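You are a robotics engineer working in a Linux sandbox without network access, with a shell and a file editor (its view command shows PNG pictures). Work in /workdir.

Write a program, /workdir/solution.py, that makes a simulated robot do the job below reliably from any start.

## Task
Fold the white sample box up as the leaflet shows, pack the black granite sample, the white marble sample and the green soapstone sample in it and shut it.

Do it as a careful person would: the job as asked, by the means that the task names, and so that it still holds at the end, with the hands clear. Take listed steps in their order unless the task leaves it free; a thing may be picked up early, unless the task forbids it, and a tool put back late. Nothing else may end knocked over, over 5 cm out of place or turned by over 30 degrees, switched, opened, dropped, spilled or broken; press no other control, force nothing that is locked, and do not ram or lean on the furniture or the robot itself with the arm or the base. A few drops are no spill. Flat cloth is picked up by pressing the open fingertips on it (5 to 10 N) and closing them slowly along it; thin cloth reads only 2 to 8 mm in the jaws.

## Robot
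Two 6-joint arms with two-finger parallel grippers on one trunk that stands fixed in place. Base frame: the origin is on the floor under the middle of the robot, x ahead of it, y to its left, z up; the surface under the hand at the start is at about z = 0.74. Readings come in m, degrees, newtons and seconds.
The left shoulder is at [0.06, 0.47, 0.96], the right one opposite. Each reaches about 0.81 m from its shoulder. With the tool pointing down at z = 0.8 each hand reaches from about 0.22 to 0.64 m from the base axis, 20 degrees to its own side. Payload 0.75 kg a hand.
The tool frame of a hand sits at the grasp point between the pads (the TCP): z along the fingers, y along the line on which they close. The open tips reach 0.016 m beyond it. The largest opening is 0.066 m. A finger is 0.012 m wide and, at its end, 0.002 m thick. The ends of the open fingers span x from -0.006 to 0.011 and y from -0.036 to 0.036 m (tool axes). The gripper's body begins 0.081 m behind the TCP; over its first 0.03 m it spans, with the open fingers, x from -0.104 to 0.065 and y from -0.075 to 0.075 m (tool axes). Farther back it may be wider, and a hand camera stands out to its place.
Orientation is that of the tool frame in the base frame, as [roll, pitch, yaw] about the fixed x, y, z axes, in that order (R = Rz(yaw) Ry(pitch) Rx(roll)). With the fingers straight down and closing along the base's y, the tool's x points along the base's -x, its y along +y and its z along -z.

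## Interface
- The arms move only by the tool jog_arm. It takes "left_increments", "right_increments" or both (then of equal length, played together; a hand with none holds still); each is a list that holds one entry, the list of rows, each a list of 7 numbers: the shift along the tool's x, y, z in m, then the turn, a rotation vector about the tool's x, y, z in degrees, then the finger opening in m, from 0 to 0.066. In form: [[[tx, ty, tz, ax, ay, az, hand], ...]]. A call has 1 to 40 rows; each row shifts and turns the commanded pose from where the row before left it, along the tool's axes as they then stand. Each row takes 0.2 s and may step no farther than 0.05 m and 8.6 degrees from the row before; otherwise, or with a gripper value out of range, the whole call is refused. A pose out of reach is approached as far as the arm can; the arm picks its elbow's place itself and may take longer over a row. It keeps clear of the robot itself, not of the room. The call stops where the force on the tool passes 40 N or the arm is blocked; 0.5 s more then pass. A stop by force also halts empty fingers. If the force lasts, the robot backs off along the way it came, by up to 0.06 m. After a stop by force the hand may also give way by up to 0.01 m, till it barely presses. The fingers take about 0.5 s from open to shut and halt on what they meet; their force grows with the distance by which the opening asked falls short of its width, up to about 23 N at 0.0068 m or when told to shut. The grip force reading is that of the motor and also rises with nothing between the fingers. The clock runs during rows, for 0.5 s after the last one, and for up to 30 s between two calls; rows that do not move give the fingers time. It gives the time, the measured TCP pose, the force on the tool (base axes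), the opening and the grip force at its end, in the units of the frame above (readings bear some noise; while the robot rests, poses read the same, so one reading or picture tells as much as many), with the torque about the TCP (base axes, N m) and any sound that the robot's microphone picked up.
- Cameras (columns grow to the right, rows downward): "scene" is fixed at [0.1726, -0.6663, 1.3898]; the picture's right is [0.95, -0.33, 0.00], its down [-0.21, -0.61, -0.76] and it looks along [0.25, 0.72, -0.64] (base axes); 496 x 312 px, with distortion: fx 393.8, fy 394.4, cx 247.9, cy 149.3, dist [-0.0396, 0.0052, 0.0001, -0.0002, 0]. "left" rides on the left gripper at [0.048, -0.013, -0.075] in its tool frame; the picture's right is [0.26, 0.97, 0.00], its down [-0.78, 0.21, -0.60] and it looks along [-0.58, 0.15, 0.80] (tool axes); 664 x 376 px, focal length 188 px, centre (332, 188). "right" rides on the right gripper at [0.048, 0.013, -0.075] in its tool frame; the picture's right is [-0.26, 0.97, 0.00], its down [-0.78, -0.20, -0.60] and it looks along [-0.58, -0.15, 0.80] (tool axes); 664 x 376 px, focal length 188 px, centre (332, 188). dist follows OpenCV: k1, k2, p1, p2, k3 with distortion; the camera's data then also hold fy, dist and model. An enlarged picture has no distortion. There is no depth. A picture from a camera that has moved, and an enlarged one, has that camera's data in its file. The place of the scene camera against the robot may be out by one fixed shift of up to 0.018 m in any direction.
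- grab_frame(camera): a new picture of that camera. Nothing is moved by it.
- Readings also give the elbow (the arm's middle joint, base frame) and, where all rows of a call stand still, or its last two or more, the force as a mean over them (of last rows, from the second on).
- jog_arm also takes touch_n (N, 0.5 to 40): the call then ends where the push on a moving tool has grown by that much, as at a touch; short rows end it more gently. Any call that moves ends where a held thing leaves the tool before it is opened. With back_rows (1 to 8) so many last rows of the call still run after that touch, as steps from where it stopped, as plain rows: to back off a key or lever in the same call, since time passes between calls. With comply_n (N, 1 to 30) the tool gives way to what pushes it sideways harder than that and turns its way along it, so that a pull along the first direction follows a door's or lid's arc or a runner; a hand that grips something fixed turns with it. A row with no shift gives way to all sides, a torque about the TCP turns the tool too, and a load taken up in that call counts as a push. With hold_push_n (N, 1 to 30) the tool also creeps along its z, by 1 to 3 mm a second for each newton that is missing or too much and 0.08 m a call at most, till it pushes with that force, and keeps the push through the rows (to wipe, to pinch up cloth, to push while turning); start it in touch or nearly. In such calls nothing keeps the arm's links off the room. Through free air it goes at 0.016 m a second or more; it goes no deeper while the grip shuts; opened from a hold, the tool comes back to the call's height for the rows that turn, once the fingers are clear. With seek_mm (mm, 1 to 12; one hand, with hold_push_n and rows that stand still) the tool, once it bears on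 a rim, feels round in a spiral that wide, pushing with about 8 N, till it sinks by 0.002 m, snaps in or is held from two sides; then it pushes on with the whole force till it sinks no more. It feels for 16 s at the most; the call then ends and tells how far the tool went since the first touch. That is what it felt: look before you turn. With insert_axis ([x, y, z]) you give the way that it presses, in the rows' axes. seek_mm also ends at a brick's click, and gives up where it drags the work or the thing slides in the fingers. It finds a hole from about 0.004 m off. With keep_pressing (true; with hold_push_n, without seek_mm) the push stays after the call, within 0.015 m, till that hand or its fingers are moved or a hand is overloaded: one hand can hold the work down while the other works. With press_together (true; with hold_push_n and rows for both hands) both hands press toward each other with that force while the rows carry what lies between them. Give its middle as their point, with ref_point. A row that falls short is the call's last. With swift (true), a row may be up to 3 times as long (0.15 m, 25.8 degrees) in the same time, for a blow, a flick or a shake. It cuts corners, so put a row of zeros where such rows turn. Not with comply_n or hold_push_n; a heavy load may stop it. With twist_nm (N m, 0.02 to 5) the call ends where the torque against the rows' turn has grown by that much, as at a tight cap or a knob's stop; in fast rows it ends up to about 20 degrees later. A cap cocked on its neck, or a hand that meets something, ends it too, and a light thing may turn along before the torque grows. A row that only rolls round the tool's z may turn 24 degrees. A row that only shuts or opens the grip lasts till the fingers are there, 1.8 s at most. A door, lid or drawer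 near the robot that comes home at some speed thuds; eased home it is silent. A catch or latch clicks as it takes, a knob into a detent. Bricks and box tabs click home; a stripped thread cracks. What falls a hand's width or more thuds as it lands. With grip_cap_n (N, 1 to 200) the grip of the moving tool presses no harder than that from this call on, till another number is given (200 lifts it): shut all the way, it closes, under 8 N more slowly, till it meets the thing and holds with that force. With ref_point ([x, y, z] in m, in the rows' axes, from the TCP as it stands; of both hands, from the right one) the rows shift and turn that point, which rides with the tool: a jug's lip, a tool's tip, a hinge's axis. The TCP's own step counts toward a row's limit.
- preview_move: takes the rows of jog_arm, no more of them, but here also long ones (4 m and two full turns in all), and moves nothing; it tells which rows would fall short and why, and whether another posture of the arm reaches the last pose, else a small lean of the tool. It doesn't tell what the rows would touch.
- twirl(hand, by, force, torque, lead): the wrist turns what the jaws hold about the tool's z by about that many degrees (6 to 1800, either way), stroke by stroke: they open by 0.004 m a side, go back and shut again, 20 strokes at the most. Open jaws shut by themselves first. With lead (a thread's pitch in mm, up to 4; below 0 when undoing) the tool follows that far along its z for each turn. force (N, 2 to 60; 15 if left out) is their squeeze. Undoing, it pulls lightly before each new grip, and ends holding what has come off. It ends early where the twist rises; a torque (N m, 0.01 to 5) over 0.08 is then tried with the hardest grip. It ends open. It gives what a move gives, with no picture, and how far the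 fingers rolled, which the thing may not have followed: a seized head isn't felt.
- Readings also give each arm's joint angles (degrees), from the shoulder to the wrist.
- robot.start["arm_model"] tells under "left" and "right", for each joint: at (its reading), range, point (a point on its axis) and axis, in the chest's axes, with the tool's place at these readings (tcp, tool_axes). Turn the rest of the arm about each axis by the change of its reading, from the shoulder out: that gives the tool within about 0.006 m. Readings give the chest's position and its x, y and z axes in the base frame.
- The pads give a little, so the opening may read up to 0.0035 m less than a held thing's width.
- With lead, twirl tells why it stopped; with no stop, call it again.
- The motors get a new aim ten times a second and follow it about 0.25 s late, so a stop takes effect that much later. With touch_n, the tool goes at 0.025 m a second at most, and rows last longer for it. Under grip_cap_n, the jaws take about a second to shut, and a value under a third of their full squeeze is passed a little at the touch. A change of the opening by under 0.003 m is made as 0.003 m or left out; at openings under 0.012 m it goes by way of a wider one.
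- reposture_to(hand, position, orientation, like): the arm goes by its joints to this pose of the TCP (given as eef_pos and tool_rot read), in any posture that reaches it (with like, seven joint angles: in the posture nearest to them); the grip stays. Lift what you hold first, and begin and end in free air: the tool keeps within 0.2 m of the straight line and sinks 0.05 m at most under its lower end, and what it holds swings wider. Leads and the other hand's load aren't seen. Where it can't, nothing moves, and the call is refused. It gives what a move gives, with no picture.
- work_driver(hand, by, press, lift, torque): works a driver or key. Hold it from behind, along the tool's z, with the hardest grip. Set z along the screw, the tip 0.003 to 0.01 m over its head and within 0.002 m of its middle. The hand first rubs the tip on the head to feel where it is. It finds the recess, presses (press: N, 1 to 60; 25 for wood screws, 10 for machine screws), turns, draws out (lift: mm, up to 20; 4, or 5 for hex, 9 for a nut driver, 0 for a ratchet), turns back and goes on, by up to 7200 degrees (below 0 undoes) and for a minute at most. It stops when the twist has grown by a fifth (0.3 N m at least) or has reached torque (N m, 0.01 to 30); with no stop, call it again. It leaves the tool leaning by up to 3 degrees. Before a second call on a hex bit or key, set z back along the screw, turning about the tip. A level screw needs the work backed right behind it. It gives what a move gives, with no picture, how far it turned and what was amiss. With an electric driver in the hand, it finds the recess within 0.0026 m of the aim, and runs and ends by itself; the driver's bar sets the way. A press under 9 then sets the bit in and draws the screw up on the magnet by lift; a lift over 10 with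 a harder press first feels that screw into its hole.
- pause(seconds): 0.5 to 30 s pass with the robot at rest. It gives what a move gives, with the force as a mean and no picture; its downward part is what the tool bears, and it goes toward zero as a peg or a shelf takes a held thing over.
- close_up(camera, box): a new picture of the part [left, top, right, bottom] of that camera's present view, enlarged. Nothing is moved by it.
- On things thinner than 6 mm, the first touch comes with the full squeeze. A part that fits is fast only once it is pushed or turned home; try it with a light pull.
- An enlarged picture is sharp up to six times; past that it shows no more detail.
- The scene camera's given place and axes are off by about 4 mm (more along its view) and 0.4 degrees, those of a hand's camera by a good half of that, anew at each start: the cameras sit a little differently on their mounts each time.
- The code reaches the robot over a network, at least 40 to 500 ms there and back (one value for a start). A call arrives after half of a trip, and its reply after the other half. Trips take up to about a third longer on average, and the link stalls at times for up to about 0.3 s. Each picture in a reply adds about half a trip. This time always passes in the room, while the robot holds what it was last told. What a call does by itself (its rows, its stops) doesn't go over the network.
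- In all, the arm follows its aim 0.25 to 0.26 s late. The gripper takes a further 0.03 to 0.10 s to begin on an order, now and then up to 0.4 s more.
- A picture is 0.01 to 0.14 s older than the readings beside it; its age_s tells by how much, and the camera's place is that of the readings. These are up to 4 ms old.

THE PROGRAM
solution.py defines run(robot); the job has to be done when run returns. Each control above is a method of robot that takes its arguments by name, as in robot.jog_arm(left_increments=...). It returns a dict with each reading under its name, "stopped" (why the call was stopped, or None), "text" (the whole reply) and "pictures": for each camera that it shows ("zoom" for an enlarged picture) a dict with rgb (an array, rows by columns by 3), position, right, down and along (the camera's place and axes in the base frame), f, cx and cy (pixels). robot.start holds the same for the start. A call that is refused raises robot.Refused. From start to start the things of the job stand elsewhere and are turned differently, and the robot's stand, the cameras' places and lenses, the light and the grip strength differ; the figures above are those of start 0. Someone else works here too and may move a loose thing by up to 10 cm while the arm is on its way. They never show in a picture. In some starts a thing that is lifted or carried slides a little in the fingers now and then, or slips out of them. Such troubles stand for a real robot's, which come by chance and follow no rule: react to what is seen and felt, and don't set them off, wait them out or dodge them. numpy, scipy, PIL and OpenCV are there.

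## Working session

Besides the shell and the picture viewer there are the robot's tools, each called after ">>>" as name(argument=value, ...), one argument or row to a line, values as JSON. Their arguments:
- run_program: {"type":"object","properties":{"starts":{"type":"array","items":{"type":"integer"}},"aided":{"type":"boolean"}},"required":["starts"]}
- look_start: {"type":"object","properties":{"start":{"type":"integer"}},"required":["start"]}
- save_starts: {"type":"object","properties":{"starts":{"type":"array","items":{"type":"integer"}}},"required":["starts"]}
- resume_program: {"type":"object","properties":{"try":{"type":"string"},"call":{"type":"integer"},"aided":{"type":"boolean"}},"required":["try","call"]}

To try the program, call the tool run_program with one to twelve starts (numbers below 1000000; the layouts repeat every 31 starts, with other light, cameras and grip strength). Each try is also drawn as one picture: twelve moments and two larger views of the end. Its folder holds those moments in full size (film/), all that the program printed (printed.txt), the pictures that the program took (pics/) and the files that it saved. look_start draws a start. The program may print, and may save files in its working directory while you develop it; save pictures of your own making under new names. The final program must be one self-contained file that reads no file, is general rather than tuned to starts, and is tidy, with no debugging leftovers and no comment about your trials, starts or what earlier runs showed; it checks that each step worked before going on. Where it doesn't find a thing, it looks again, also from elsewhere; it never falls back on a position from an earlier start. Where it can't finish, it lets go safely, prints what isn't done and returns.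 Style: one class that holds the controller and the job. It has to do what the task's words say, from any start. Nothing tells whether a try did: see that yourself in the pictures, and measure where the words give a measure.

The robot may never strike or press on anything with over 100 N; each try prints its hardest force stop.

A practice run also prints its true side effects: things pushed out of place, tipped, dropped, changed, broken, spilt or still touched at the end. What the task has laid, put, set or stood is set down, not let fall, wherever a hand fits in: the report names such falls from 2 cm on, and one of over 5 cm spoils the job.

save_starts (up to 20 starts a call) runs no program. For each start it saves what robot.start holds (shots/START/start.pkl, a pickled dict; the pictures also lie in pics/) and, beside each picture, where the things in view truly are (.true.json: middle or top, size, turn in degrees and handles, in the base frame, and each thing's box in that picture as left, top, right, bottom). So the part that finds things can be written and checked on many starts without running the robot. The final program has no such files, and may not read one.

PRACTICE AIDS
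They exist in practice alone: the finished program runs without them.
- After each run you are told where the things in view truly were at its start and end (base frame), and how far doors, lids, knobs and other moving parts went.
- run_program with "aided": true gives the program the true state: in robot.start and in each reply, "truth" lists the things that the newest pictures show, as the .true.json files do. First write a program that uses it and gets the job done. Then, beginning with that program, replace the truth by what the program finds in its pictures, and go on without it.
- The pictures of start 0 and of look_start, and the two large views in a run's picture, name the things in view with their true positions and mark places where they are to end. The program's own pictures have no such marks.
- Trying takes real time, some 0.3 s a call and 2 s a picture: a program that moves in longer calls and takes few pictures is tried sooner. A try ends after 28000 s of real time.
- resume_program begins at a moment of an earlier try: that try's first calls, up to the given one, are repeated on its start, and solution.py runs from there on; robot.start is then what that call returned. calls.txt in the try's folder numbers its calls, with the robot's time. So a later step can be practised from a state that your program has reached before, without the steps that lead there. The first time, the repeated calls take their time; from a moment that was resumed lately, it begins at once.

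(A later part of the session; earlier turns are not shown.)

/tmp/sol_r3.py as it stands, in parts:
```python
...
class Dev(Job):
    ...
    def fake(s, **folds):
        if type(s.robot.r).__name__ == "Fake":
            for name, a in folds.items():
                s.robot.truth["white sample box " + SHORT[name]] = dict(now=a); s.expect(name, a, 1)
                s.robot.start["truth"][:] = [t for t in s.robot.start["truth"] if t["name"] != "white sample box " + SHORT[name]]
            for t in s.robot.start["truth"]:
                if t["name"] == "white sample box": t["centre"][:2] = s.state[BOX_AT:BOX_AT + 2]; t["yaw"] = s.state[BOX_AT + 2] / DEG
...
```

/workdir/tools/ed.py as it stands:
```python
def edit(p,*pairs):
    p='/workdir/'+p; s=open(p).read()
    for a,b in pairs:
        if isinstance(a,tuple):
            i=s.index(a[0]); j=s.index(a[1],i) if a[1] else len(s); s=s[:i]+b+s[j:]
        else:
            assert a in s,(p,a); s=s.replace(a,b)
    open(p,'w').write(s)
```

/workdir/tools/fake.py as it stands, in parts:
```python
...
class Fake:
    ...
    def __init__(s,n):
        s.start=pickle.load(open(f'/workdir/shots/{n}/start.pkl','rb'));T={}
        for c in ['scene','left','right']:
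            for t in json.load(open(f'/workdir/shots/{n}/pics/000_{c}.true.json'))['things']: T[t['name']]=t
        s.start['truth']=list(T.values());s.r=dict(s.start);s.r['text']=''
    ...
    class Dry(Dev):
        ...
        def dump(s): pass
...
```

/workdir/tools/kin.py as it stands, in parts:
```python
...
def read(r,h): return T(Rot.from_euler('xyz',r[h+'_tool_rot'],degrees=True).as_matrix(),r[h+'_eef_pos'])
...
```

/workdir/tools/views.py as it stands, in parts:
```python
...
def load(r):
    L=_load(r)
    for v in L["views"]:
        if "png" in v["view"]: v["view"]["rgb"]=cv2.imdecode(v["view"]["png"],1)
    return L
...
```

```bash
cd /workdir; cat src/50_pack.py src/60_job.py
```

```text
    # ---------------------------------------------------------------- packing

    def grip_stroke(self, name, berths):
        """The ways to take a stone by its long faces and to set it down in one of these berths."""
        stone, ways, cost, tags = self.stones[name], [], [], []
        for lean, flip, end, berth, y in itertools.product(range(-40, 41, 8), (1, -1), (1, -1), berths, (0, 8, -8)):
            axes = turn(EY * lean * DEG) @ np.c_[-flip * EX, flip * EY, -EZ]
            grip = self.poses_at(np.array([0, 0, -2 * MM]), axes)
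            taken = stone @ grip
            placed = self.box() @ frame(turn(EZ * end * np.pi / 2), (berth * MM, y * MM, CARD + STONE[2] / 2)) @ grip
            ways.append([raised(taken, 0.06), taken, raised(taken, CARRY), raised(placed, CARRY), placed, raised(placed, 0.06)])
            cost.append((0.1 * abs(lean) + 0.2 * abs(y) + 0.02 * (62 - abs(berth))) * MM)
            tags.append((lean, flip, end, berth, y))
        return dict(ways=np.array(ways), cost=np.array(cost), gaps=[OPEN, OPEN, 0.05, 0.05, 0.054, 0.054], folds=[{}] * 6,
                    touched=(name, *filter(self.packed_in, self.stones)), tags=tags)

    def packed_in(self, name):
        x, y, _ = carry(np.linalg.inv(self.box()), self.stones[name][:3, 3]) / MM
        return abs(x) < 95 and abs(y) < 55

    def pack(self, name):
        """Carries a stone into a free berth of the box and sets it down there."""
        if name not in self.stones:
            self.find_stone(name)
        back = np.linalg.inv(self.box())
        taken = [carry(back, self.stones[other][:3, 3])[0] / MM for other in self.stones if other != name and self.packed_in(other)]
        berths = [berth for berth in BERTHS if all(abs(berth - x) > 50 for x in taken)]
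        if not berths:
            raise Trouble(f"there is no room in the box for the {STONES[name]}")
        hand, poses, _ = self.set_up(lambda: self.grip_stroke(name, berths), stone=name)
        self.move(hand, poses[:2], 0.012, free=True)
        self.settle(hand, poses[1], 2 * MM)
        self.move(hand, [poses[1]] * 3, gap=[0.058, 0.05, 0.03])
        self.set_gap(hand, 0.03)
        grip, berth = np.linalg.inv(poses[1]) @ self.stones[name], np.linalg.inv(self.box()) @ poses[4]

        def carry_along(path, step, push=STONE_WEIGHT * EZ):
            try:
                if self.holds_stone(hand):
                    self.move(hand, path, step, push=push)
            finally:
                self.stones[name] = self.tool(hand) @ grip
            if not self.holds_stone(hand):
                raise Upset(f"the {STONES[name]} is not in the hand")

        carry_along(poses[2], 0.012)
        q = self.readings_for(hand, poses[2:4])[0]
        way = [self.true_chain(hand, q[0] + share * (q[1] - q[0]))[0] for share in np.linspace(0, 1, 7)[1:]]
        carry_along([frame(turn(EZ * np.arctan2(*(pose[:3, :3] @ poses[2, :3, :3].T)[[1, 0], 0])) @ poses[2, :3, :3],
                           (*pose[:2, 3], poses[3, 2, 3])) for pose in way], 0.025)
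        self.doubt_box(1 * MM, 0.3 * DEG)
        if not self.confirm(self.take(hand)):
            self.survey(OTHER[hand], moved=True)
            self.park(OTHER[hand])
        down = self.box() @ berth
        carry_along([raised(down, CARRY), raised(down, 22 * MM)], 0.01)
        aside = self.miss(hand, raised(down, 22 * MM)) * (1, 1, 0)
        down = frame(origin=-0.7 * aside) @ down
        carry_along([raised(down, 8 * MM), down, raised(down, -1 * MM)], 0.004, np.outer([STONE_WEIGHT, STONE_WEIGHT, -4], EZ))
        self.set_gap(hand, 0.054)
        self.stones[name] = self.box() @ berth @ grip
        self.move(hand, raised(down, 0.07), 0.012)
        self.set_gap(hand, OPEN)
        if not self.spot_stone(self.take(hand), name, 0.02) and name != "white":
            self.find_stone(name)

    def holds_stone(self, hand):
        return self.grips(hand) and abs(self.opening(hand) - STONE[1]) < 6 * MM

    # ---------------------------------------------------------------- the lid

    def flap_stroke(self):
        """The fingers take the standing flap and lift the lid by it."""
        first, flap = self.fold("back"), self.fold("flap")
        schedule = [dict(back=angle, flap=flap - 0.15 * (angle - first)) for angle in np.linspace(first, 72, 7)]
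        panels = np.array([self.crease("flap", folds) for folds in schedule])
        ways, cost, tags = [], [], []
        for along, lean, flip in itertools.product((0, 25, -25, 50, -50), range(-45, 46, 9), (1, -1)):
            grip = self.poses_at(np.array([15, along, 0]) * MM, turn(EZ * lean * DEG) @ np.c_[flip * EY, -flip * EZ, -EX])
            back = frame(origin=-0.045 * turn(EZ * lean * DEG) @ -EX)
            ways.append([panels[0] @ back @ grip, *(panels @ grip), panels[-1] @ back @ grip])
            cost.append((0.05 * abs(lean) + 0.04 * abs(along)) * MM)
            tags.append((along, lean, flip))
        return dict(ways=np.array(ways), cost=np.array(cost), gaps=[0.04, 0.04] + [0.003] * 6 + [0.04], tags=tags,
                    folds=schedule[:1] + schedule + schedule[-1:], touched=("flap",), holds=[(x, -68, 48) for x in (0, 40, -40)])

    def lift_lid(self):
        """Bends the back wall up by the lid, so that a finger fits under the lid from then on."""
        hand, poses, stroke = self.set_up(self.flap_stroke)
        self.move(hand, poses[1], 0.01, free=True)
        self.move(hand, [poses[1]] * 3, gap=[0.025, 0.01, 0.0])
        self.sweep_through(hand, poses[2:-1], [2 * EZ] * (len(poses) - 3), 0.012)
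        self.set_gap(hand, 0.04)
        self.move(hand, poses[-1], 0.015)
        self.survey(hand, dict(back=18, lid=2, flap=self.fold("flap")))

    def lid_stroke(self):
        """The shut fingers push the lid up from behind and over, until the flap hangs just above the front wall."""
        back, lid = self.fold("back"), self.fold("lid")
        schedule = [dict(back=angle, lid=lid) for angle in self.sweep(back, 90)]
        schedule += [dict(back=90, lid=angle) for angle in np.linspace(max(lid, 20), 42, 3)]
        axes = self.attitudes(72, 12)
        axes = axes[axes[:, :, 2] @ self.box()[:3, 1] < -0.3]
        points = np.array([(np.interp(folds["back"] + folds["lid"], (30, 70, 130), (0.122, 0.108, LID_LEVER)), 0)
                           for folds in schedule])
        stroke = self.poke_stroke("lid", schedule + [dict(back=90, lid=70), dict(back=90, lid=90)], np.r_[points, points[[-1, -1]]], axes)
        ways = stroke["ways"][:, :-2]
        ways[:, 0] = ways[:, 1]
        ways[:, 0, :3, 3] += 0.035 * self.box()[:3, 1]
        count = len(schedule) + 2
        return dict(stroke, ways=ways, gaps=stroke["gaps"][:count], folds=stroke["folds"][:count], touched=("lid", "flap"),
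                    cost=10 * MM * np.abs(axes[:, :, 2] @ self.box()[:3, 1] + 0.75) + 5 * MM * np.abs(axes[:, :, 2] @ self.box()[:3, 0]),
                    holds=[(x, -68, 48) for x in (0, 40, -40)])

    def cap_stroke(self, hand):
        """One open finger rides on the lid while the other swings the flap in and lets it go behind the front wall.

        Each key: the lid's slope and the flap's fold, where the riding finger is along and above the lid, the roll of
        the hand against the lid, and its opening.
        """
        flap = self.fold("flap")
        first = np.interp(flap, (20, 57), (123, 115))
        keys = np.array([(23, flap, first, 35, 32, 46), (23, flap, first, 5, 32, 46), (22, flap, first, 0, 32, 46),
                         (22, 70, 105, 0, 32, 46), (22, 90, 96, 0, 32, 46), (21, 108, 88, 0, 32, 46),
                         (17, 108, 88, 0, 32, 46), (12, 106, 89, 0, 32, 46), (11, 88, 91, 0, 23, 57), (10, 88, 93, 0, 8, 57),
                         (5, 86, 95, 0, 0, 30), (0, 86, 95, 0, 0, 30), (0, 86, 95, 60, 0, 30)])
        folds = [dict(back=86, lid=94 - slope, flap=angle) for slope, angle in keys[:, :2]]
        lids, gaps = np.array([self.crease("lid", fold) for fold in folds]), keys[:, 5] * MM
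        rolls = Rotation.from_rotvec(np.outer(-keys[:, 4] * DEG, EY)).as_matrix()
        ways, cost, tags = [], [], []
        for along, lean, flip in itertools.product((0, 25, -25), range(-40, 41, 8), (1, -1)):
            points = np.c_[keys[:, 2], np.full(len(keys), along), -1.5 - keys[:, 3]] * MM
            axes = rolls @ turn(EX * lean * DEG) @ np.c_[-flip * EY, flip * EX, EZ]
            corner = TIP + EX * 4.5 * MM * np.clip(axes[-1, 2, 0] * 8, -1, 1) - np.outer(flip * gaps / 2, EY)
            ways.append(lids @ self.poses_at(points, axes, corner))
            cost.append((0.08 * abs(lean) + 0.05 * abs(along)) * MM)
            tags.append((along, lean, flip))
        return dict(ways=np.array(ways), cost=np.array(cost), gaps=gaps, folds=folds, touched=("lid", "flap"),
                    hands=[hand], held=3, tags=tags)

    def shifted(self, poses, x, y, z):
        """Poses moved along the axes of the box (mm)."""
        return frame(origin=self.box()[:3, :3] @ (x, y, z) * MM) @ poses

    def shut(self):
        """One hand pushes the lid over and then backs the box, while the other guides the flap in and presses it home."""
        hand, poses, stroke = self.set_up(self.lid_stroke)
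        self.move(hand, poses[1], 0.012, free=True)
        self.move(hand, poses[2:-2], 0.012, push=2 * np.array(stroke["pushes"][:-2]))
        guide, axes, inward = OTHER[hand], poses[:1, :3, :3], self.box()[:3, 1]
        trim = {h: np.zeros(3) for h in HANDS}

        def on_lid(angle, radius=LID_LEVER):
            return self.touch("lid", dict(back=89, lid=angle), np.array([radius, 0]), axes)[0][0]

        def go(goals, pushes=None, step=0.005, gap=None):
            """Moves the hands, and trims their next moves by how far they ended above or below their goals."""
            self.move_both({h: frame(origin=trim[h]) @ pose for h, pose in goals.items()}, step, {guide: gap}, pushes)
            high = {h: self.miss(h, np.reshape(pose, (-1, 4, 4))[-1])[2] for h, pose in goals.items()}
            for h in goals:
                trim[h][2] = np.clip(trim[h][2] - 0.8 * high[h], -10 * MM, 12 * MM)
            return high

        self.expect("back", 90, 1)
        self.expect("lid", 42, 3)
        (_, hold), self.holding = self.holding, None
        self.move(guide, [hold, raised(hold, 0.01), self.shifted(hold, 0, -50, 20)], 0.012)
        for angle in (52, 61, LID_AJAR + 2):
            go({hand: on_lid(angle)})
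        self.expect("lid", LID_AJAR, 2)
        _, way, stroke = self.set_up(lambda: self.cap_stroke(guide))
        go({guide: way[1]})
        go({guide: way[2]})
        along = carry(np.linalg.inv(self.box()) @ way[2], TIP)[0] / MM
        stop = self.poses_at(self.spot(along, 75, 25), axes[0])
        self.move(hand, [raised(on_lid(LID_AJAR), 0.015), self.shifted(stop, 0, 12, 60), self.shifted(stop, 0, 12, 0), stop], 0.015)
        force = 0
        for k, more in zip(range(3, 8), (2, 1.5, 1, 0, 0)):
            force += more
            go({guide: way[k]}, {guide: force * inward - 2 * EZ}, 0.003)
            force = np.clip(force - 0.3 * self.miss(guide, way[k]) @ inward / MM, 0, 12)
        for k in (8, 9):
            go({guide: way[k]}, {guide: -4 * EZ}, 0.003, stroke["gaps"][k])
        self.move(guide, way[10], 0.004, stroke["gaps"][10], -6 * EZ)
        for force in (5, 9, 13, 18):
            self.move(guide, [way[11]] * 2, 0.004, push=-force * EZ)
            if self.miss(guide, way[11])[2] < 0:
                break
        self.move(hand, [self.shifted(stop, 0, 20, 0), self.shifted(stop, 0, 40, 60)], 0.012)
        self.move(guide, [way[11], raised(way[11], 0.02)], 0.004)
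        self.move(guide, raised(way[11], 0.1), 0.012)
        flap = self.fold("flap")
        self.survey(guide, dict(back=88, lid=93, flap=86), dict(back=52, lid=52, flap=flap), dict(back=25, lid=10, flap=flap))

    # ---------------------------------------------------------------- the job

    def work(self, *tasks):
        """Takes steps toward the first task that is not done, until all are.

        A task is what it is for, a test that is given the number of steps taken toward it, and the step, likewise.
        """
        taken = collections.Counter()
        while todo := [task for task in tasks if not task[1](taken[task[0]])]:
            what, _, step = todo[0]
            if taken[what] == MOST_TRIES:
                raise Trouble(f"failed to {what}")
            log("==", what, taken[what])
            try:
                step(taken[what])
            except Upset as upset:
                log("UPSET", upset)
                self.recover()
            taken[what] += 1

    def folding(self, name, least, step, gauge=None):
        """The task of folding a panel until it rests beyond an angle; a little less will do after repeated tries."""
        return (f"fold the {name}", lambda tries: self.fold(gauge or name) > least - 2 * max(tries - 1, 0),
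                lambda _: step(name))

    def free_hands(self):
        """Sets down or lets go of whatever the hands hold, and lifts them clear."""
        self.holding = None
        for hand in HANDS:
            with contextlib.suppress(Trouble):
                if self.holds_stone(hand):
                    self.move(hand, raised(self.tool(hand), TABLE + 6 * MM - carry(self.tool(hand), TIP)[2]), 0.005, touch_n=10)
            with contextlib.suppress(Trouble):
                self.set_gap(hand, min(OPEN, self.opening(hand) + 0.012 * self.grips(hand)), grip_cap_n=200)
            with contextlib.suppress(Trouble):
                self.move(hand, raised(self.tool(hand), max(0.01, TABLE + 0.1 - carry(self.tool(hand), TIP)[2])), 0.012)

    def recover(self):
        """After a stroke went wrong: frees the hands and sees how things stand."""
        for _ in range(3):
            self.free_hands()
            for name, pose in self.stones.items():
                self.stones[name] = flat_frame(*pose[:2, 3], np.arctan2(pose[1, 0], pose[0, 0]), min(pose[2, 3], TABLE + 0.012))
            loose = {name: self.fold(name) for name in NAMES[1:] if name in self.touched or abs(self.fold(name)) > 4}
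            hand = min(HANDS, key=lambda h: np.linalg.norm(self.tool(h)[:2, 3] - self.box()[:2, 3]))
            with contextlib.suppress(Upset):
                return self.survey(hand, loose)
        raise Trouble("the hands keep being stopped")

    def raise_panel(self, name):
        if self.edge_height(name) < 6 * MM:
            self.pinch(name)
        if self.edge_height(name) > 5 * MM:
            self.hook(name)

    def raising_strokes(self, name):
        bent = dict(top=3, inner=7) if name == "inner" else {name: 12}
        return [self.supposing(bent, self.lift_stroke, name), self.pinch_stroke(name)]

    def preparing(self, strokes):
        """The task of sliding the box, once, to where the strokes that a function gives are easy."""
        return "place the box", lambda tries: tries > 0, lambda _: self.station(strokes())

    def raise_sides(self):
        def ease(name):
            return min(self.prospects(stroke, np.eye(4)[None])[0] for stroke in self.raising_strokes(name)) + self.crease(name)[0, 3]

        first, second = sorted(SIDES, key=ease, reverse=True)
        self.work(self.folding(first, 81, self.raise_panel))
        self.work(self.preparing(lambda: self.raising_strokes(second)), self.folding(second, 81, self.raise_panel))

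    def fold_ears(self):
        self.work(self.preparing(lambda: [self.ear_stroke(name) for name in FRONT_EARS + BACK_EARS]),
                  *(self.folding(name, 68, self.poke) for name in FRONT_EARS + BACK_EARS))

    def lock_front(self):
        def tucked(_):
            return self.clicks > 0 or self.fold("front") > 80 and self.fold("top") + self.fold("inner") > 165

        self.work(self.folding("inner", 36, self.raise_panel, "front"),
                  ("tuck the inner wall down", tucked, lambda _: self.tuck()),
                  ("click the tabs home", lambda tries: self.clicks >= 2 or self.clicks == 1 and tries > 2,
                   lambda tries: self.press_tabs((0, 60, -60)[tries % 3])))

    def crease_lid(self):
        self.work(*(self.folding(name, 88, self.poke) for name in BACK_EARS))
        self.work(self.preparing(lambda: [stroke for name in WINGS + ("flap",) for stroke in self.raising_strokes(name)]),
                  *(self.folding(name, 88, self.raise_panel) for name in WINGS), self.folding("flap", 40, self.raise_panel))

    def pack_stones(self):
        def closing_strokes():
            return [self.supposing(dict(back=17), self.lid_stroke), self.flap_stroke(),
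                    self.cap_stroke(OTHER[self.lid_hand()])]

        self.work(self.preparing(closing_strokes),
                  *((f"pack the {STONES[name]}", lambda _, name=name: name in self.stones and self.packed_in(name),
                     lambda _, name=name: self.pack(name)) for name in STONES))

    def shut_lid(self):
        self.work(("lift the lid", lambda _: self.fold("back") > 9, lambda _: self.lift_lid()),
                  ("shut the lid", lambda _: self.fold("back") > 80 and self.fold("back") + self.fold("lid") > 173,
                   lambda _: self.shut()))

    def stages(self):
        return [("find the things", self.find_everything), ("raise the sides", self.raise_sides),
                ("fold the ears in", self.fold_ears), ("lock the front wall", self.lock_front),
                ("fold the wings and the flap", self.crease_lid), ("pack the samples", self.pack_stones),
                ("shut the lid", self.shut_lid)]

    def run(self):
        stages = self.stages()
        try:
            while stages:
                stages[0][1]()
                del stages[0]
        except (Trouble, self.robot.Refused) as trouble:
            print(f"Not done: {', '.join(what for what, _ in stages)} ({trouble}).")
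            self.free_hands()
        else:
            print("The box is folded, packed and shut.")
        for hand in HANDS:
            with contextlib.suppress(Trouble):
                self.park(hand)
```

```bash
cd /workdir; cat src/35_look.py; cat tools/dev.py tools/fake.py
```

```text
    # ---------------------------------------------------------------- looking

    def viewpoint(self, hand, targets, weights, obstacles, unlike):
        """A pose in which a hand's camera sees most of some points, past its own fingers and the other arm."""
        weights, steps = weights / weights.sum(), np.arange(-0.12, 0.121, 0.06)
        floor = max(TABLE, obstacles[:, 2].max(initial=0) - 0.06)
        eyes = np.array(list(itertools.product(steps, steps, (0.19, 0.24, 0.3)))) + np.r_[(weights @ targets)[:2], floor]
        sights, blockers = targets - eyes[:, None], self.others(hand) - eyes[:, None]
        distance, along = np.linalg.norm(sights, axis=-1), unit(sights) @ blockers.transpose(0, 2, 1)
        blocked = (along > 0) & (along < distance[..., None]) & (np.sum(blockers ** 2, -1)[:, None] - along ** 2 < 0.02 ** 2)
        worth = weights * ~blocked.any(2) * np.minimum(1, np.sqrt(0.22 / distance))
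        axes, mount, blind = self.attitudes(45, 15), self.mount(hand), self.blind[hand]
        poses = self.poses_at(eyes[:, None], axes, mount[:3, 3])
        q, slack = self.readings_for(hand, poses)
        at_eye, at_axes = np.nonzero(slack > 6 * DEG)
        local = sights[at_eye].astype("f4") @ (axes @ mount[:3, :3]).astype("f4")[at_axes]
        pixels = local[..., :2] / np.maximum(local[..., 2:], 5 * MM) * 0.53 * blind.shape[0] + np.array(blind.shape[::-1]) / 2
        clear = sample((~blind).view("u1"), pixels, cv2.BORDER_CONSTANT)
        poses, q = poses[at_eye, at_axes], q[at_eye, at_axes]
        merit = np.sum(worth[at_eye] * clear, 1) - 0.02 * np.abs(q - self.goal[hand]).sum(1) - 0.1 * (1 + poses[:, 2, 2])
        for pose in unlike:
            merit -= 0.3 * (np.linalg.norm(poses[:, :3, 3] - pose[:3, 3], axis=1) < 0.1)
            merit -= 0.3 * (poses[:, :3, 0] @ pose[:3, 0] > 0.6)
        for part in np.array_split(np.argsort(-merit), 1 + len(merit) // 400):
            free = self.room(hand, poses[part], OPEN, (), np.vstack([obstacles, self.others(hand)])) > 8 * MM
            if free.any():
                return poses[part[free.argmax()]]
        raise Trouble(f"the {hand} hand has no room to look from")

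    def look_over(self, hand, targets, weights, obstacles, seen_from):
        """Takes a picture of some points from a place other than those in seen_from, and adds the place to these."""
        other = OTHER[hand]
        busy = self.holding is not None and self.holding[0] == other or self.holds_stone(other)
        if not busy and np.linalg.norm(self.tool(other)[:2, 3] - np.average(targets, 0, weights)[:2]) < 0.2:
            self.park(other)
        seen_from.append(self.viewpoint(hand, targets, weights, obstacles, seen_from))
        self.travel(hand, seen_from[-1], OPEN)
        return self.take(hand)

    def confirm(self, view, guess=None, widest=28, least=0):
        """Corrects the estimate by a picture, provided that the picture shows the box as it is thought to be."""
        state, cov = self.state.copy(), self.cov.copy()
        shows, fitting = self.observe(view, guess, widest)
        if np.count_nonzero(shows & fitting) >= max(least, 0.6 * np.count_nonzero(shows) - 10):
            return True
        self.state, self.cov = state, cov
        return False

    def fit_box(self, view, outcomes=({},), places=None, widest=12):
        """Searches a picture for the box and refines what is found. Tells whether the result fits the picture."""
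        state, cov = self.state.copy(), self.cov.copy()
        place, folds = self.search_box(view, outcomes, places)
        log("   found", place / (MM, MM, DEG), folds)
        for name, angle in folds.items():
            self.expect(name, angle, 3)
        shift = place - self.state[BOX_AT:BOX_AT + 3]
        if places is not None:
            self.doubt_box(np.linalg.norm(shift[:2]), shift[2])
        guess = self.state.copy()
        guess[BOX_AT:BOX_AT + 3] = place
        if self.confirm(view, guess, widest, least=60):
            return True
        self.state, self.cov = state, cov
        return False

    def survey(self, hand, *outcomes, moved=False, seen_from=None):
        """Looks at the box from above and brings its place and its folds up to date.

        outcomes give the folds that a stroke has changed, with the angles that it may have left them at.
        """
        outcomes, seen_from = list(outcomes) or [{}], [] if seen_from is None else seen_from
        for name in NAMES:
            self.cov[(FOLD_AT + NAMES.index(name),) * 2] += (1.5 * DEG) ** 2 * (abs(self.fold(name)) > 4)
        for name, angle in outcomes[0].items():
            self.expect(name, angle, 10)
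        self.doubt_box(3 * MM, 1 * DEG)
        for attempt in range(6):
            poses = self.panel_poses()
            parts = [carry(poses[name], np.c_[PANELS[name][3], np.zeros(len(PANELS[name][3]))] * MM) for name in NAMES]
            weights = np.concatenate([np.full(len(part), (1 + 12 * (name in outcomes[0]) / (len(outcomes[0]) or 1)) / len(part))
                                      for name, part in zip(NAMES, parts)])
            obstacles = np.vstack([self.card_points(folds) for folds in outcomes])
            view = self.look_over(hand, np.vstack(parts), weights, obstacles, seen_from)
            around = np.array(list(itertools.product(range(-2, 3), repeat=3))) * (0.05, 0.05, 15 * DEG)
            if not moved and self.fit_box(view, outcomes):
                return
            if self.fit_box(view, outcomes, self.state[BOX_AT:BOX_AT + 3] + around):
                return
            self.let_go()
            folded = {name: self.fold(name) for name in NAMES if abs(self.fold(name)) > 4}
            outcomes = [{**folds, **{name: folded[name] for name in folded if name not in folds}} for folds in outcomes]
            if attempt % 2 and not self.holds_stone(OTHER[hand]):
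                hand = OTHER[hand]
        raise Trouble("the box cannot be made out")

    def spot_stone(self, view, name, within=None):
        """Brings a stone's pose up to date from a picture. Tells whether the picture shows it."""
        last = self.stones.get(name)
        pose = self.search_stone(view, name) if within is None else self.search_stone(view, name, last[:3, 3], within)
        if pose is not None:
            self.stones[name] = pose if last is None or pose[:3, 0] @ last[:3, 0] > 0 else pose @ frame(turn(EZ * np.pi))
        return pose is not None

    def find_stone(self, name):
        """Looks for a stone, first about where it was last seen and then all over the table."""
        last, seen_from = self.stones.pop(name, None), []
        spots = [(0.42, 0.35), (0.42, -0.3), (0.42, 0.05), (0.55, 0.42), (0.32, 0.45), (0.52, -0.4), (0.32, -0.4)]
        spots = sorted(spots, key=lambda spot: spot[1] > -0.1) if name == "green" else spots
        self.let_go()
        for x, y in ([] if last is None else [last[:2, 3]] * 2) + spots:
            patch = np.array(list(itertools.product(*[np.linspace(-0.1, 0.1, 5)] * 2, [0.0]))) + (x, y, TABLE)
            view = self.look_over("left" if y > 0.05 else "right", patch, np.ones(len(patch)), self.card_points(), seen_from)
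            self.confirm(view)
            if self.spot_stone(view, name):
                return
        raise Trouble(f"the {STONES[name]} is nowhere to be seen")

    def find_everything(self):
        """Finds the blank, the leaflet and the stones, and learns where the hands and their cameras truly are."""
        for hand in HANDS:
            self.adjust(self.prepare(hand, self.robot.start["pictures"][hand]), self.finger_points, self.measure_fingers, (14, 8, 4, 3))
        places = np.array(list(itertools.product(np.arange(0.28, 0.55, 0.06), np.arange(-0.14, 0.3, 0.06), np.arange(0, 360, 20) * DEG)))
        for lookouts in (dict(right=(0.3, -0.08), left=(0.32, 0.3)), dict(right=(0.36, -0.25), left=(0.34, 0.12)),
                         dict(left=(0.36, 0.4), right=(0.38, 0.05))):
            for hand, (x, y) in lookouts.items():
                self.travel(hand, frame(turn(EY * 12 * DEG) @ DOWN, (x, y, 1.03)), OPEN)
            views = [self.take(hand) for hand in sorted(HANDS, key=lambda h: abs(lookouts[h][1] - 0.05))]
            for k, (spread, value) in enumerate(zip((0.3, 0.3, 5), (0.4, 0.05, np.pi))):
                self.doubt(BOX_AT + k, spread, value)
            for k, value in enumerate(self.search_box(views[0], places=places)[0]):
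                self.doubt(BOX_AT + k, (0.05, 0.05, 0.2)[k], value)
            if self.confirm(views[0], widest=40, least=100):
                self.confirm(views[1], widest=40)
                break
        else:
            raise Trouble("the blank is nowhere to be seen")

        def find_others():
            self.leaflet = self.search_leaflet(views)
            for name in STONES:
                any(self.spot_stone(view, name) for view in sorted(views, key=lambda v: (v["hand"] == "left") == (name == "green")))

        find_others()
        for hand in HANDS:
            seen_from = []
            for _ in range(2):
                self.survey(hand, seen_from=seen_from)
        find_others()
        for name in STONES:
            if name not in self.stones:
                self.find_stone(name)
        self.first_x = self.state[BOX_AT]


import pickle
np.set_printoptions(precision=1, suppress=True, linewidth=200)
SHORT = {"front": "front wall", "top": "wall top", "inner": "inner wall", "back": "back wall", "lid": "lid", "flap": "lid flap"}
for _e, _w in (("R", "right"), ("L", "left")):
    SHORT.update({"side" + _e: _w + " side", "front ear" + _e: _w + " front ear", "back ear" + _e: _w + " back ear", "wing" + _e: _w + " lid wing"})


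LOG = open("log.txt", "w")
def log(*a): print(*a, file=LOG, flush=True)


class Spy:
    def __init__(s, robot):
        s.r, s.start, s.Refused, s.n, s.truth, s.job, s.last = robot, robot.start, robot.Refused, 0, {}, None, {}
        s.rec = []; s.keep(robot.start)
    def keep(s, r):
        s.fresh = set()
        for t in r.get("truth") or []:
            s.truth[t["name"]] = t; s.fresh.add(t["name"])
        if "t" in r: s.t = r["t"]
    def __getattr__(s, name):
        def call(**k):
            r = getattr(s.r, name)(**k); s.n += 1; s.keep(r)
            import sys
            f, who = sys._getframe(1), []
            while f and len(who) < 2:
                if f.f_code.co_name not in ("play", "move_both", "move", "sweep_through", "take", "run", "<module>", "<dictcomp>", "<listcomp>"): who.append((f.f_code.co_name, f.f_lineno))
                f = f.f_back
            o = f"{s.n} t{s.t:.0f} " + (f"{who[1][0]}:{who[1][1]} {who[0][0]}" if len(who) > 1 else "")
            j = s.job
            for h in HANDS:
                if h + "_increments" in k and j is not None:
                    back = np.linalg.inv(j.box()); q = j.solve(h, j.read_pose(r, h))[0]
                    tip = carry(back @ j.true_chain(h, q)[0], TIP); want = carry(back @ j.true_chain(h, j.goal[h])[0], TIP)
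                    s.rec.append(dict(n=s.n, h=h, q=q, cmd=j.solve(h, j.command[h])[0], goal=j.goal[h].copy(), load=j.load[h].copy(), head=j.heading[h].copy(), band=j.band[h].copy(), F=r[h + "_wrist_force"], M=r[h + "_moment"], stopped=r["stopped"], gap=r[h + "_finger_gap"], grip=r[h + "_grip_force"]))
                    fm = lambda v: ",".join("%.0f" % x for x in v)
                    o += f" {h[0].upper()} tip {fm(tip / MM)} miss {fm((tip - want) / MM)} F {fm(back[:3, :3] @ r[h + '_wrist_force'])} g{r[h + '_finger_gap'] / MM:.1f}"
            if "camera" in k: o += " " + k["camera"]
            now = {n: s.truth["white sample box " + w]["now"] for n, w in SHORT.items() if "white sample box " + w in s.fresh}
            o += "".join(f" {n}={v:.1f}" for n, v in now.items() if abs(v - s.last.get(n, 0)) > .8)
            s.last.update({n: v for n, v in now.items() if abs(v - s.last.get(n, 0)) > .8})
            b = s.truth.get("white sample box")
            if b and (b["centre"][:2], b["yaw"], b["tilt"]) != s.last.get("box"):
                s.last["box"] = (b["centre"][:2], b["yaw"], b["tilt"]); o += f" box {b['centre'][0] * 1e3:.0f},{b['centre'][1] * 1e3:.0f},{b['yaw'] % 360:.0f}" + (f" tilt{b['tilt']}" if b["tilt"] else "")
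            extra = [l for l in r["text"].split("\n") if l and l != "taken" and not l.startswith(("left_", "right_", "chest", "t:", "stops so far", "left joints", "right joints"))]
            log(o, ("!! " + " | ".join(extra)[:200]) if extra else "")
            return r
        return call


class Dev(Job):
    SKIP = ("robot", "views", "reply", "marks", "edges", "skin", "corners", "blind")
    def __init__(s, robot):
        s.views, s.marks, s.stage = [], {}, 0
        super().__init__(Spy(robot)); s.robot.job = s
    def true_folds(s):
        return {n: s.robot.truth["white sample box " + w]["now"] for n, w in SHORT.items() if "white sample box " + w in s.robot.fresh}
    def true_box(s):
        b = s.robot.truth.get("white sample box")
        return b and (b["centre"], b["yaw"], b["tilt"])
    def take(s, hand):
        p = s.robot.grab_frame(camera=hand)["pictures"][hand]
        import cv2
        s.views.append(dict(n=s.robot.n, view=dict({k: v for k, v in p.items() if k != "rgb"}, hand=hand, png=cv2.imencode(".png", p["rgb"])[1]), state=s.state.copy(), cov=s.cov.astype("f4"), truth=s.true_folds(), box=s.true_box(), joints=dict(s.joints), gaps={h: s.opening(h) for h in HANDS}, stones=dict(s.stones), leaflet=s.leaflet, tstones={n: s.robot.truth.get(w) for n, w in STONES.items()}))
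        return s.prepare(hand, p)
    def errors(s):
        t = s.true_box()
        if not t: return np.zeros(3), {}
        e = np.r_[(s.state[BOX_AT:BOX_AT + 2] - t[0][:2]) / MM, (s.state[BOX_AT + 2] / DEG - t[1] + 180) % 360 - 180]
        return e, {n: round(s.fold(n) - a) for n, a in s.true_folds().items() if abs(s.fold(n) - a) > 2.5}
    def observe(s, v, *a):
        a, b = super().observe(v, *a)
        log("   seen %d/%d" % ((a & b).sum(), a.sum()), "v%d" % (len(s.views) - 1), *s.errors())
        return a, b
    def fit_box(s, view, outcomes=({},), *a, **k):
        s.views[-1].setdefault("fit", (s.state.copy(), s.cov.astype("f4"), outcomes, a))
        return super().fit_box(view, outcomes, *a, **k)
    def spot_stone(s, view, name, within=None):
        ok = super().spot_stone(view, name, within); t = s.robot.truth.get(STONES[name])
        if t and ok: p = s.stones[name]; log("     stone err", (p[:3, 3] - t["centre"]) / MM, round((np.arctan2(p[1, 0], p[0, 0]) / DEG - t["yaw"]) % 180 - 90))
        return ok
    def survey(s, hand, *o, **k):
        super().survey(hand, *o, **k)
        e, f = s.errors(); f = {n: d for n, d in f.items() if abs(d) > 8 and not (n in FRONT_EARS and s.fold("top") > 60)}
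        if FIX and (f or np.hypot(*e[:2]) > 15):
            log("FIX", e, f); print("FIX", s.robot.n, e, f)
            for n in f: s.expect(n, s.true_folds()[n], 1)
            if np.hypot(*e[:2]) > 15: s.state[BOX_AT:BOX_AT + 3] -= e * (MM, MM, DEG); s.doubt_box(.002, .01)
        log("   folds", {n: round(s.fold(n)) for n in NAMES if abs(s.fold(n)) > 2})
    def work(s, *tasks):
        def marked(step):
            def go(tries):
                s.note(s.robot.pause(seconds=.5)); s.mark(); return step(tries)
            return go
        super().work(*[(a, b, marked(c)) for a, b, c in tasks])
    def mark(s):
        import zlib
        s.marks[str(s.robot.n)] = (s.robot.n, zlib.compress(pickle.dumps({k: v for k, v in s.__dict__.items() if k not in s.SKIP}))); log("MARK", s.robot.n)
    def stages(s):
        def staged(k, f):
            def go(): s.stage = k; f()
            return go
        return [(w, staged(k, f)) for k, (w, f) in enumerate(super().stages())][s.stage:LAST]
    def dump(s):
        pickle.dump(dict(start={k: v for k, v in s.robot.start.items()}, views=s.views, rec=s.robot.rec, marks=s.marks, wood=s.wood), open("log.pkl", "wb"))


def run(robot, kind=Dev):
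    import base64, zlib, time
    if RESUME:
        job = kind.__new__(kind)
        job.__dict__.update(pickle.loads(zlib.decompress(base64.b64decode(RESUME[1]))))
        job.robot, job.views, job.marks, job.edges, job.skin, job.corners = Spy(robot), [], {}, job.model_edges(), job.model_skin(), job.model_corners()
        job.robot.n, job.reply, job.robot.job = RESUME[0], robot.start, job
        job.blind = {h: job.finger_mask(dict(hand=h, grey=np.zeros((376, 664)), focal=188., centre=np.array([331.5, 187.5]))) for h in HANDS}
    else:
        job = kind(robot)
    try:
        job.run()
        job.robot.pause(seconds=5); job.robot.grab_frame(camera="scene"); log("END", job.true_folds(), "cpu %.0f" % time.process_time())
    finally:
        job.dump()
    return job
"""A kinematic stand-in for dry runs: finds crashes and reach errors without the simulator."""
import sys,pickle,json,runpy,numpy as np
from scipy.spatial.transform import Rotation as R
class Fake:
    Refused=RuntimeError;packing=False;gripcard=False
    def __init__(s,n):
        s.start=pickle.load(open(f'/workdir/shots/{n}/start.pkl','rb'));T={}
        for c in ['scene','left','right']:
            for t in json.load(open(f'/workdir/shots/{n}/pics/000_{c}.true.json'))['things']: T[t['name']]=t
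        s.start['truth']=list(T.values());s.r=dict(s.start);s.r['text']=''
    def jog_arm(s,**k):
        s.r=dict(s.r)
        for h in ('left','right'):
            if h+'_increments' in k:
                p=np.array(s.r[h+'_eef_pos']);q=R.from_euler('xyz',s.r[h+'_tool_rot'],degrees=True)
                for w in k[h+'_increments'][0]:
                    p=p+q.apply(w[:3]);q=q*R.from_rotvec(w[3:6],degrees=True);st=w[6]==.03 and s.packing;s.r[h+'_finger_gap']=.0497 if st else max(w[6],.003*(s.gripcard));s.r[h+'_grip_force']=10*(st or s.gripcard and w[6]<.06);s.r[h+'_wrist_force']=[0,0,25]
                s.r[h+'_eef_pos']=list(p);s.r[h+'_tool_rot']=list(q.as_euler('xyz',degrees=True));n=len(k[h+'_increments'][0])
        s.r['t']+=.7+.2*n
        return s.r
    def pause(s,**k): return s.r
    def grab_frame(s,camera):
        p=dict(s.start['pictures'][camera]);p['rgb']=p['rgb']*0+128
        return dict(text='',pictures={camera:p},stopped=None)
    def close_up(s,camera,box): return dict(text='',pictures={'zoom':s.grab_frame(camera)['pictures'][camera]},stopped=None)
if __name__=='__main__':
    import os,time;n=int(sys.argv[1]);os.makedirs(f'/tmp/f{n}',exist_ok=True);os.chdir(f'/tmp/f{n}');G=runpy.run_path('/workdir/solution.py');globals().update({k:v for k,v in G.items() if k[0]!='_' and k!='run'})
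    L=pickle.load(open('/workdir/tools/leaflets.pkl','rb'))[n];F=Fake(n);T={t['name']:t for t in F.start['truth']}
    class Dry(Dev):
        def errors(s): return np.zeros(3),{}
        def take(s,h): s.robot.n+=1; s.views.append({}); return dict(hand=h)
        def confirm(s,*a,**k): return True
        def search_box(s,v,outcomes=({},),places=None):
            b=T['white sample box']
            return (s.state[BOX_AT:BOX_AT+3].copy() if s.leaflet is not None else np.r_[b['centre'][:2],b['yaw']%360*DEG]),outcomes[0]
        def search_leaflet(s,v): return L
        def search_stone(s,v,name,*a):
            t=T.get(STONES[name]) or dict(centre=(.45,-.35 if name=='green' else .45,.749),yaw=0)
            return s.stones.get(name,frame(turn(EZ*(t['yaw']+90)*DEG),t['centre']))
        def pack(s,n): F.packing=True; super().pack(n); F.packing=False
        def pinch(s,n): F.gripcard=True; super().pinch(n); F.gripcard=False
        def press_tabs(s,x): super().press_tabs(x); s.clicks=2
        def dump(s): pass
    t=time.time();G['run'](F,Dry);o=open('log.txt').read().split('\n')
    rooms=[float(l.split('room ')[1].split()[0]) for l in o if 'choose' in l]
    print(n,'cpu %.0f'%(time.time()-t),'t %.0f'%F.r['t'],'moves',sum(l.startswith('  station') and l.split(']')[0].split('[')[1].split()!=l.split(']')[1].split('[')[1].split() for l in o),'drags',sum('drag:' in l for l in o),'tight',[r for r in rooms if r<2])
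```

```bash
cd /workdir; grep -v "^ *\[" /tmp/f0/log.txt | grep -n -E "==|choose|station|worth|Not done|END|UPSET" | tail -40 | cut -c1-170
```

```text
229:  station [420.  50. 173.] [420.  50. 173.] 2.78 2.78
230:  choose right (0, 36, 1, 5) room 2.6 False False
237:  choose right (0, -27, -1, 0) room 14.5 False False
242:  choose left (20, 0, 1) room 9.9 False False
262:== click the tabs home 0
265:  choose left [  0.   0. -10.] room 50.0 False False
275:== place the box 0
278:   worth here 1.00, best 1.00
279:   worth here 1.00, best 1.00
280:   worth here 0.87, best 1.00
281:   worth here 1.00, best 1.00
282:   worth here 1.00, best 1.00
283:   worth here 1.00, best 1.00
284:  station [420.  50. 173.] [420.  50. 173.] 5.87 5.87
285:== fold the wingL 0
288:  choose right (-12, 0, -1, 0) room 8.7 [ 25. 135.   3.] [-6.   1.2 -7.9]
304:  choose right (-12, 0, -1, 0) room 8.7 [ 25. 135.   3.] [-6.   1.2 -7.9]
316:== fold the wingR 0
319:  choose right (-8, -16, 1, 0) room 2.4 [-25. 135.   3.] [-0.7  5.8 -8.1]
340:  choose left (12, 36, -1, 0) room 6.2 [-25. 200.   3.] [ 2.5 -3.8 -8.9]
358:== fold the flap 0
361:  choose right (35, 8, 1, 0) room 2.6 [ 70. 135.   3.] [-2.5  3.8 -8.9]
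378:  choose right (0, 0, 1, 0) room 8.8 [ 70. 135.   3.] [-2.3  1.8 -9.6]
395:== place the box 0
398:   worth here 1.00, best 1.00
399:   worth here 0.93, best 1.00
400:   worth here 0.80, best 0.80
401:  station [420.  50. 173.] [420.  50. 173.] 2.73 2.73
402:== pack the black granite sample 0
405:  choose left (0, 1, 1, 0, 0) room 39.0 False False
420:== pack the white marble sample 0
423:  choose left (0, 1, 1, 62, 0) room 3.7 False False
437:== pack the green soapstone sample 0
440:  choose right (24, 1, 1, -62, 0) room -1.1 False False
455:== lift the lid 0
458:  choose right (25, -36, 1) room -4.5 [-40. -68.  48.] [  0.   0. -10.]
459:   worth here 0.93, best 1.00
460:  station [420.  50. 173.] [480. -50. 208.] -10.60 -0.76
461:  choose right (0, -27, -1, 0) room -5.4 False False
470:END {} cpu 127
```

```bash
cd /workdir; python3 - <<'E'
import sys; sys.path.insert(0,'tools')
from ed import edit
edit('tools/fake.py',("        def dump(s): pass\n","        def dump(s): pickle.dump(s.marks,open('marks.pkl','wb'))\n"),
("    t=time.time();G['run'](F,Dry)","    if len(sys.argv)>2:\n        import zlib;job=Dry(F);job.__dict__.update(pickle.loads(zlib.decompress(pickle.load(open('marks.pkl','rb'))[sys.argv[2]][1])));job.robot.job=job;G['Dev'].__init__.__globals__['log']=print;exec(open(sys.argv[3]).read());sys.exit()\n    t=time.time();G['run'](F,Dry)"))
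E
cat tools/b.py; (python3 tools/fake.py 0 & python3 tools/fake.py 2; wait) 2>&1 | tail; grep -n MARK /tmp/f0/log.txt | tail -3;  grep -E "==|choose|station|worth|Not done|END|UPSET" /tmp/f26/log.txt | cut -c1-150
```

```text
"""b.py [fix] [last=N] [RUN_START mark]: builds solution.py with logging, optionally resuming at a mark."""
import sys,glob,pickle,base64,py_compile
src="".join(open(f).read() for f in sorted(glob.glob('/workdir/src/*.py')))
a=[x for x in sys.argv[1:] if x!='fix' and '=' not in x]; res=None; last=([int(x[5:]) for x in sys.argv if x.startswith('last=')]+[9])[0]
if a:
    r,_,st=a[0].partition('_'); d=glob.glob(f'/workdir/runs/{int(r):03d}_start{st or "*"}')[0]
    n,b=pickle.load(open(d+'/log.pkl','rb'))['marks'][a[1]]
    res=(n,base64.b64encode(b).decode()); print('resume',d,'call',n)
open('/workdir/solution.py','w').write(src+open('/workdir/tools/dev.py').read()+f"\nFIX = {'fix' in sys.argv}\nLAST = {last}\nRESUME = {res!r}\n")
py_compile.compile('/workdir/solution.py',doraise=True)
Not done: shut the lid (the hands have no room to work on the box).
0 cpu 109 t 696 moves 2 drags 0 tight [0.9, 1.1, -1.1, -4.5, -5.4]
Not done: pack the samples, shut the lid (the hands have no room to work on the box).
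2 cpu 130 t 760 moves 5 drags 0 tight [1.1, 1.3, -29.5, -48.9, -5.2, -5.4]
422:MARK 318
439:MARK 333
457:MARK 349
== fold the sideR 0
  choose left (0, 0, -1, 0) room 8.7 [-25.  40.   3.] [ 3.7 -4.9 -7.9]
  choose left (0, 0, -1, 0) room 8.7 [-25.  40.   3.] [ 3.7 -4.9 -7.9]
== place the box 0
   worth here 0.53, best 1.00
   worth here 0.93, best 1.00
  station [445.  15. 162.] [440.  50. 145.] 1.07 1.60
  choose left (0, -27, -1, 0) room 21.0 False False
48 t99 station:1269 slide L tip 111,-4,11 miss -1,0,0 F 0,0,25 g60.0 
49 t100 station:1269 slide L tip 112,-4,10 miss 1,-0,-0 F 0,0,25 g0.0 
50 t103 station:1269 slide L tip 121,-68,11 miss -0,-0,0 F 0,0,25 g0.0 
52 t106 station:1269 slide L tip 121,-68,71 miss 0,0,0 F 0,0,25 g50.0 
== fold the sideL 0
  choose right (-50, 16, -1, 0) room 9.4 [ 25. -40.   3.] [-2.3  3.3 -9.1]
  choose right (-25, 18, -1, 0) room 9.4 [ 25. -40.   3.] [-2.3  3.3 -9.1]
== place the box 0
   worth here 0.97, best 0.97
   worth here 0.00, best 1.00
   worth here 0.62, best 0.62
   worth here 0.60, best 0.60
  station [440.  50. 145.] [420.  50. 166.] 2.20 2.48
  choose left (0, -27, -1, 0) room 21.0 False False
87 t171 station:1269 slide L tip 111,-4,11 miss -1,-0,0 F 0,0,25 g60.0 
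88 t173 station:1269 slide L tip 112,-4,10 miss 0,0,-0 F 0,0,25 g0.0 
89 t175 station:1269 slide L tip 123,48,11 miss 1,0,0 F 0,0,25 g0.0 
91 t178 station:1269 slide L tip 123,48,71 miss 1,1,0 F 0,0,25 g50.0 
== fold the front earR 0
  choose left [ 2.9  4.8 -8.3  3.1] room 7.6 [-35.  30.   3.] [ 1.  -3.9 -9.1]
== fold the front earL 0
  choose left [-3.3  5.2 -7.9  5.5] room 0.2 [35. 30.  3.] [-1.5 -2.5 -9.6]
== fold the back earL 0
  choose right [-3.4 -2.9 -8.9  4. ] room 0.8 [ 35. -30.   3.] [-4.4  1.  -8.9]
== fold the back earR 0
  choose right [ 5.1 -4.6 -7.3  4.8] room 1.4 [  0. -30.   3.] [ 0.5  6.1 -7.9]
== fold the inner 0
  choose left (22, -8, -1, 0) room 6.3 [-40.  20.   3.] [-1.  -4.4 -8.9]
  choose left (0, 0, -1, 0) room 10.2 [-0. 20.  3.] [ 1.4 -5.7 -8.1]
== tuck the inner wall down 0
   worth here 1.00, best 1.00
   worth here 1.00, best 1.00
   worth here 0.79, best 1.00
  station [420.  50. 166.] [420.  50. 166.] 2.76 2.76
  choose right (0, 27, 1, 5) room 4.4 False False
  choose right (0, -27, -1, 0) room 14.5 False False
  choose left (20, 0, 1) room 11.8 False False
== click the tabs home 0
  choose left [  0.   0. -10.] room 48.7 False False
== place the box 0
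   worth here 1.00, best 1.00
   worth here 1.00, best 1.00
   worth here 0.00, best 1.00
   worth here 0.91, best 1.00
   worth here 1.00, best 1.00
   worth here 1.00, best 1.00
  station [420.  50. 166.] [480.  50. 166.] 4.88 5.73
  choose left (0, -27, -1, 0) room 15.7 False False
226 t480 station:1269 slide L tip 111,-4,11 miss -0,-0,0 F 0,0,25 g60.0 
227 t482 station:1269 slide L tip 111,-4,11 miss -0,0,0 F 0,0,25 g0.0 
228 t485 station:1269 slide L tip 53,-19,11 miss -0,-0,0 F 0,0,25 g0.0 
230 t487 station:1269 slide L tip 53,-19,71 miss -0,-0,0 F 0,0,25 g50.0 
== fold the wingL 0
  choose right (-12, 0, -1, 0) room 8.2 [ 25. 135.   3.] [-6.1  0.5 -7.9]
  choose right (-32, 0, -1, 0) room 8.7 [ 25. 135.   3.] [-6.1  0.5 -7.9]
== fold the wingR 0
  choose right (32, 0, -1, 0) room 0.7 [ 10. 135.   3.] [-1.4  5.7 -8.1]
  choose left (12, 27, -1, 0) room 8.1 [-25. 200.   3.] [ 2.9 -3.4 -8.9]
== fold the flap 0
  choose right (35, 0, -1, 0) room 8.7 [ 70. 135.   3.] [-2.5  1.5 -9.6]
  choose right (0, 0, -1, 0) room 8.4 [ 40. 135.   3.] [-4.8  2.9 -8.3]
== place the box 0
   worth here 1.00, best 1.00
   worth here 0.71, best 1.00
   worth here 0.80, best 0.80
  station [480.  50. 166.] [480.  50. 166.] 2.52 2.52
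== pack the black granite sample 0
  choose left (8, -1, -1, 0, 0) room 20.7 False False
== pack the white marble sample 0
  choose left (0, 1, 1, 62, 0) room 3.7 False False
== pack the green soapstone sample 0
  choose left (0, -1, -1, -62, 0) room -48.9 False False
   worth here 0.00, best 0.78
  station [480.  50. 166.] [380. -50. 166.] -15.72 -1.36
  choose left (-40, -9, 1, 0) room 4.1 False False
356 t722 station:1269 slide L tip -44,-68,9 miss 0,-0,-0 F 0,0,25 g60.0 
357 t724 station:1269 slide L tip -44,-68,9 miss 0,-0,-0 F 0,0,25 g0.0 
358 t727 station:1269 slide L tip 29,53,9 miss 0,0,0 F 0,0,25 g0.0 
360 t730 station:1269 slide L tip 29,53,69 miss 0,0,0 F 0,0,25 g50.0 
  choose right (-8, 1, -1, -62, 0) room 2.5 False False
== pack the black granite sample 1
  choose left (0, -1, -1, 62, 0) room -4.9 False False
   worth here 0.95, best 0.97
  station [380. -50. 166.] [380. 200. 152.] -9.45 -0.63
  choose left (40, 0, 1, 0) room 12.9 False False
382 t766 station:1269 slide L tip 40,-68,8 miss 0,-0,-0 F 0,0,25 g60.0 
383 t768 station:1269 slide L tip 40,-68,8 miss 0,-0,-0 F 0,0,25 g0.0 
384 t774 station:1269 slide L tip 83,-319,9 miss -0,-0,0 F 0,0,25 g0.0 
386 t777 station:1269 slide L tip 83,-319,69 miss 0,-0,0 F 0,0,25 g50.0 
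  choose left (0, 1, -1, 62, 0) room -4.9 False False
   worth here 0.90, best 0.95
  station [380. 200. 152.] [380. -50. 152.] -9.25 -0.94
  choose left (0, 0, 1, 0) room 18.4 False False
391 t783 station:1269 slide L tip -0,-68,8 miss -0,-0,-0 F 0,0,25 g60.0 
392 t784 station:1269 slide L tip -0,-68,8 miss -0,-0,-0 F 0,0,25 g0.0 
393 t790 station:1269 slide L tip -117,153,9 miss 0,0,0 F 0,0,25 g0.0 
395 t793 station:1269 slide L tip -117,153,69 miss 0,0,0 F 0,0,25 g50.0 
  choose left (0, 1, -1, 62, 0) room -4.9 False False
   worth here 0.95, best 0.97
  station [380. -50. 152.] [380. 150. 145.] -9.49 -1.04
  choose left (0, 0, 1, 0) room -2.2 False False
400 t799 station:1269 slide L tip -0,-68,8 miss -0,-0,-0 F 0,0,25 g60.0 
401 t801 station:1269 slide L tip -0,-68,8 miss -0,-0,-0 F 0,0,25 g0.0 
402 t806 station:1269 slide L tip 86,-244,9 miss -0,-0,0 F 0,0,25 g0.0 
404 t809 station:1269 slide L tip 86,-244,69 miss 0,-0,0 F 0,0,25 g50.0 
  choose left (16, -1, -1, 62, 0) room 0.5 False False
== pack the green soapstone sample 1
  choose right (-32, 1, -1, 0, 8) room 7.9 False False
== lift the lid 0
  choose left (0, -18, -1) room -8.1 False False
   worth here 0.00, best 1.00
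  station [380. 150. 145.] [380. -50. 166.] -16.56 0.28
  choose left (-40, -9, 1, 0) room 4.1 False False
441 t872 station:1269 slide L tip -44,-68,9 miss 0,0,-0 F 0,0,25 g60.0 
442 t873 station:1269 slide L tip -44,-68,9 miss 0,0,-0 F 0,0,25 g0.0 
443 t878 station:1269 slide L tip -132,84,9 miss 0,-0,0 F 0,0,25 g0.0 
445 t880 station:1269 slide L tip -132,84,69 miss 0,0,0 F 0,0,25 g50.0 
  choose right (0, 0, -1) room 9.2 [-40. -68.  48.] [-0.5  2.  -9.8]
== shut the lid 0
  choose right [-0.  -7.6 -6.5] room 8.7 [ 40. -68.  48.] [ 1.   4.4 -8.9]
  choose left (0, 0, -1) room 4.0 False False
END {} cpu 172
```

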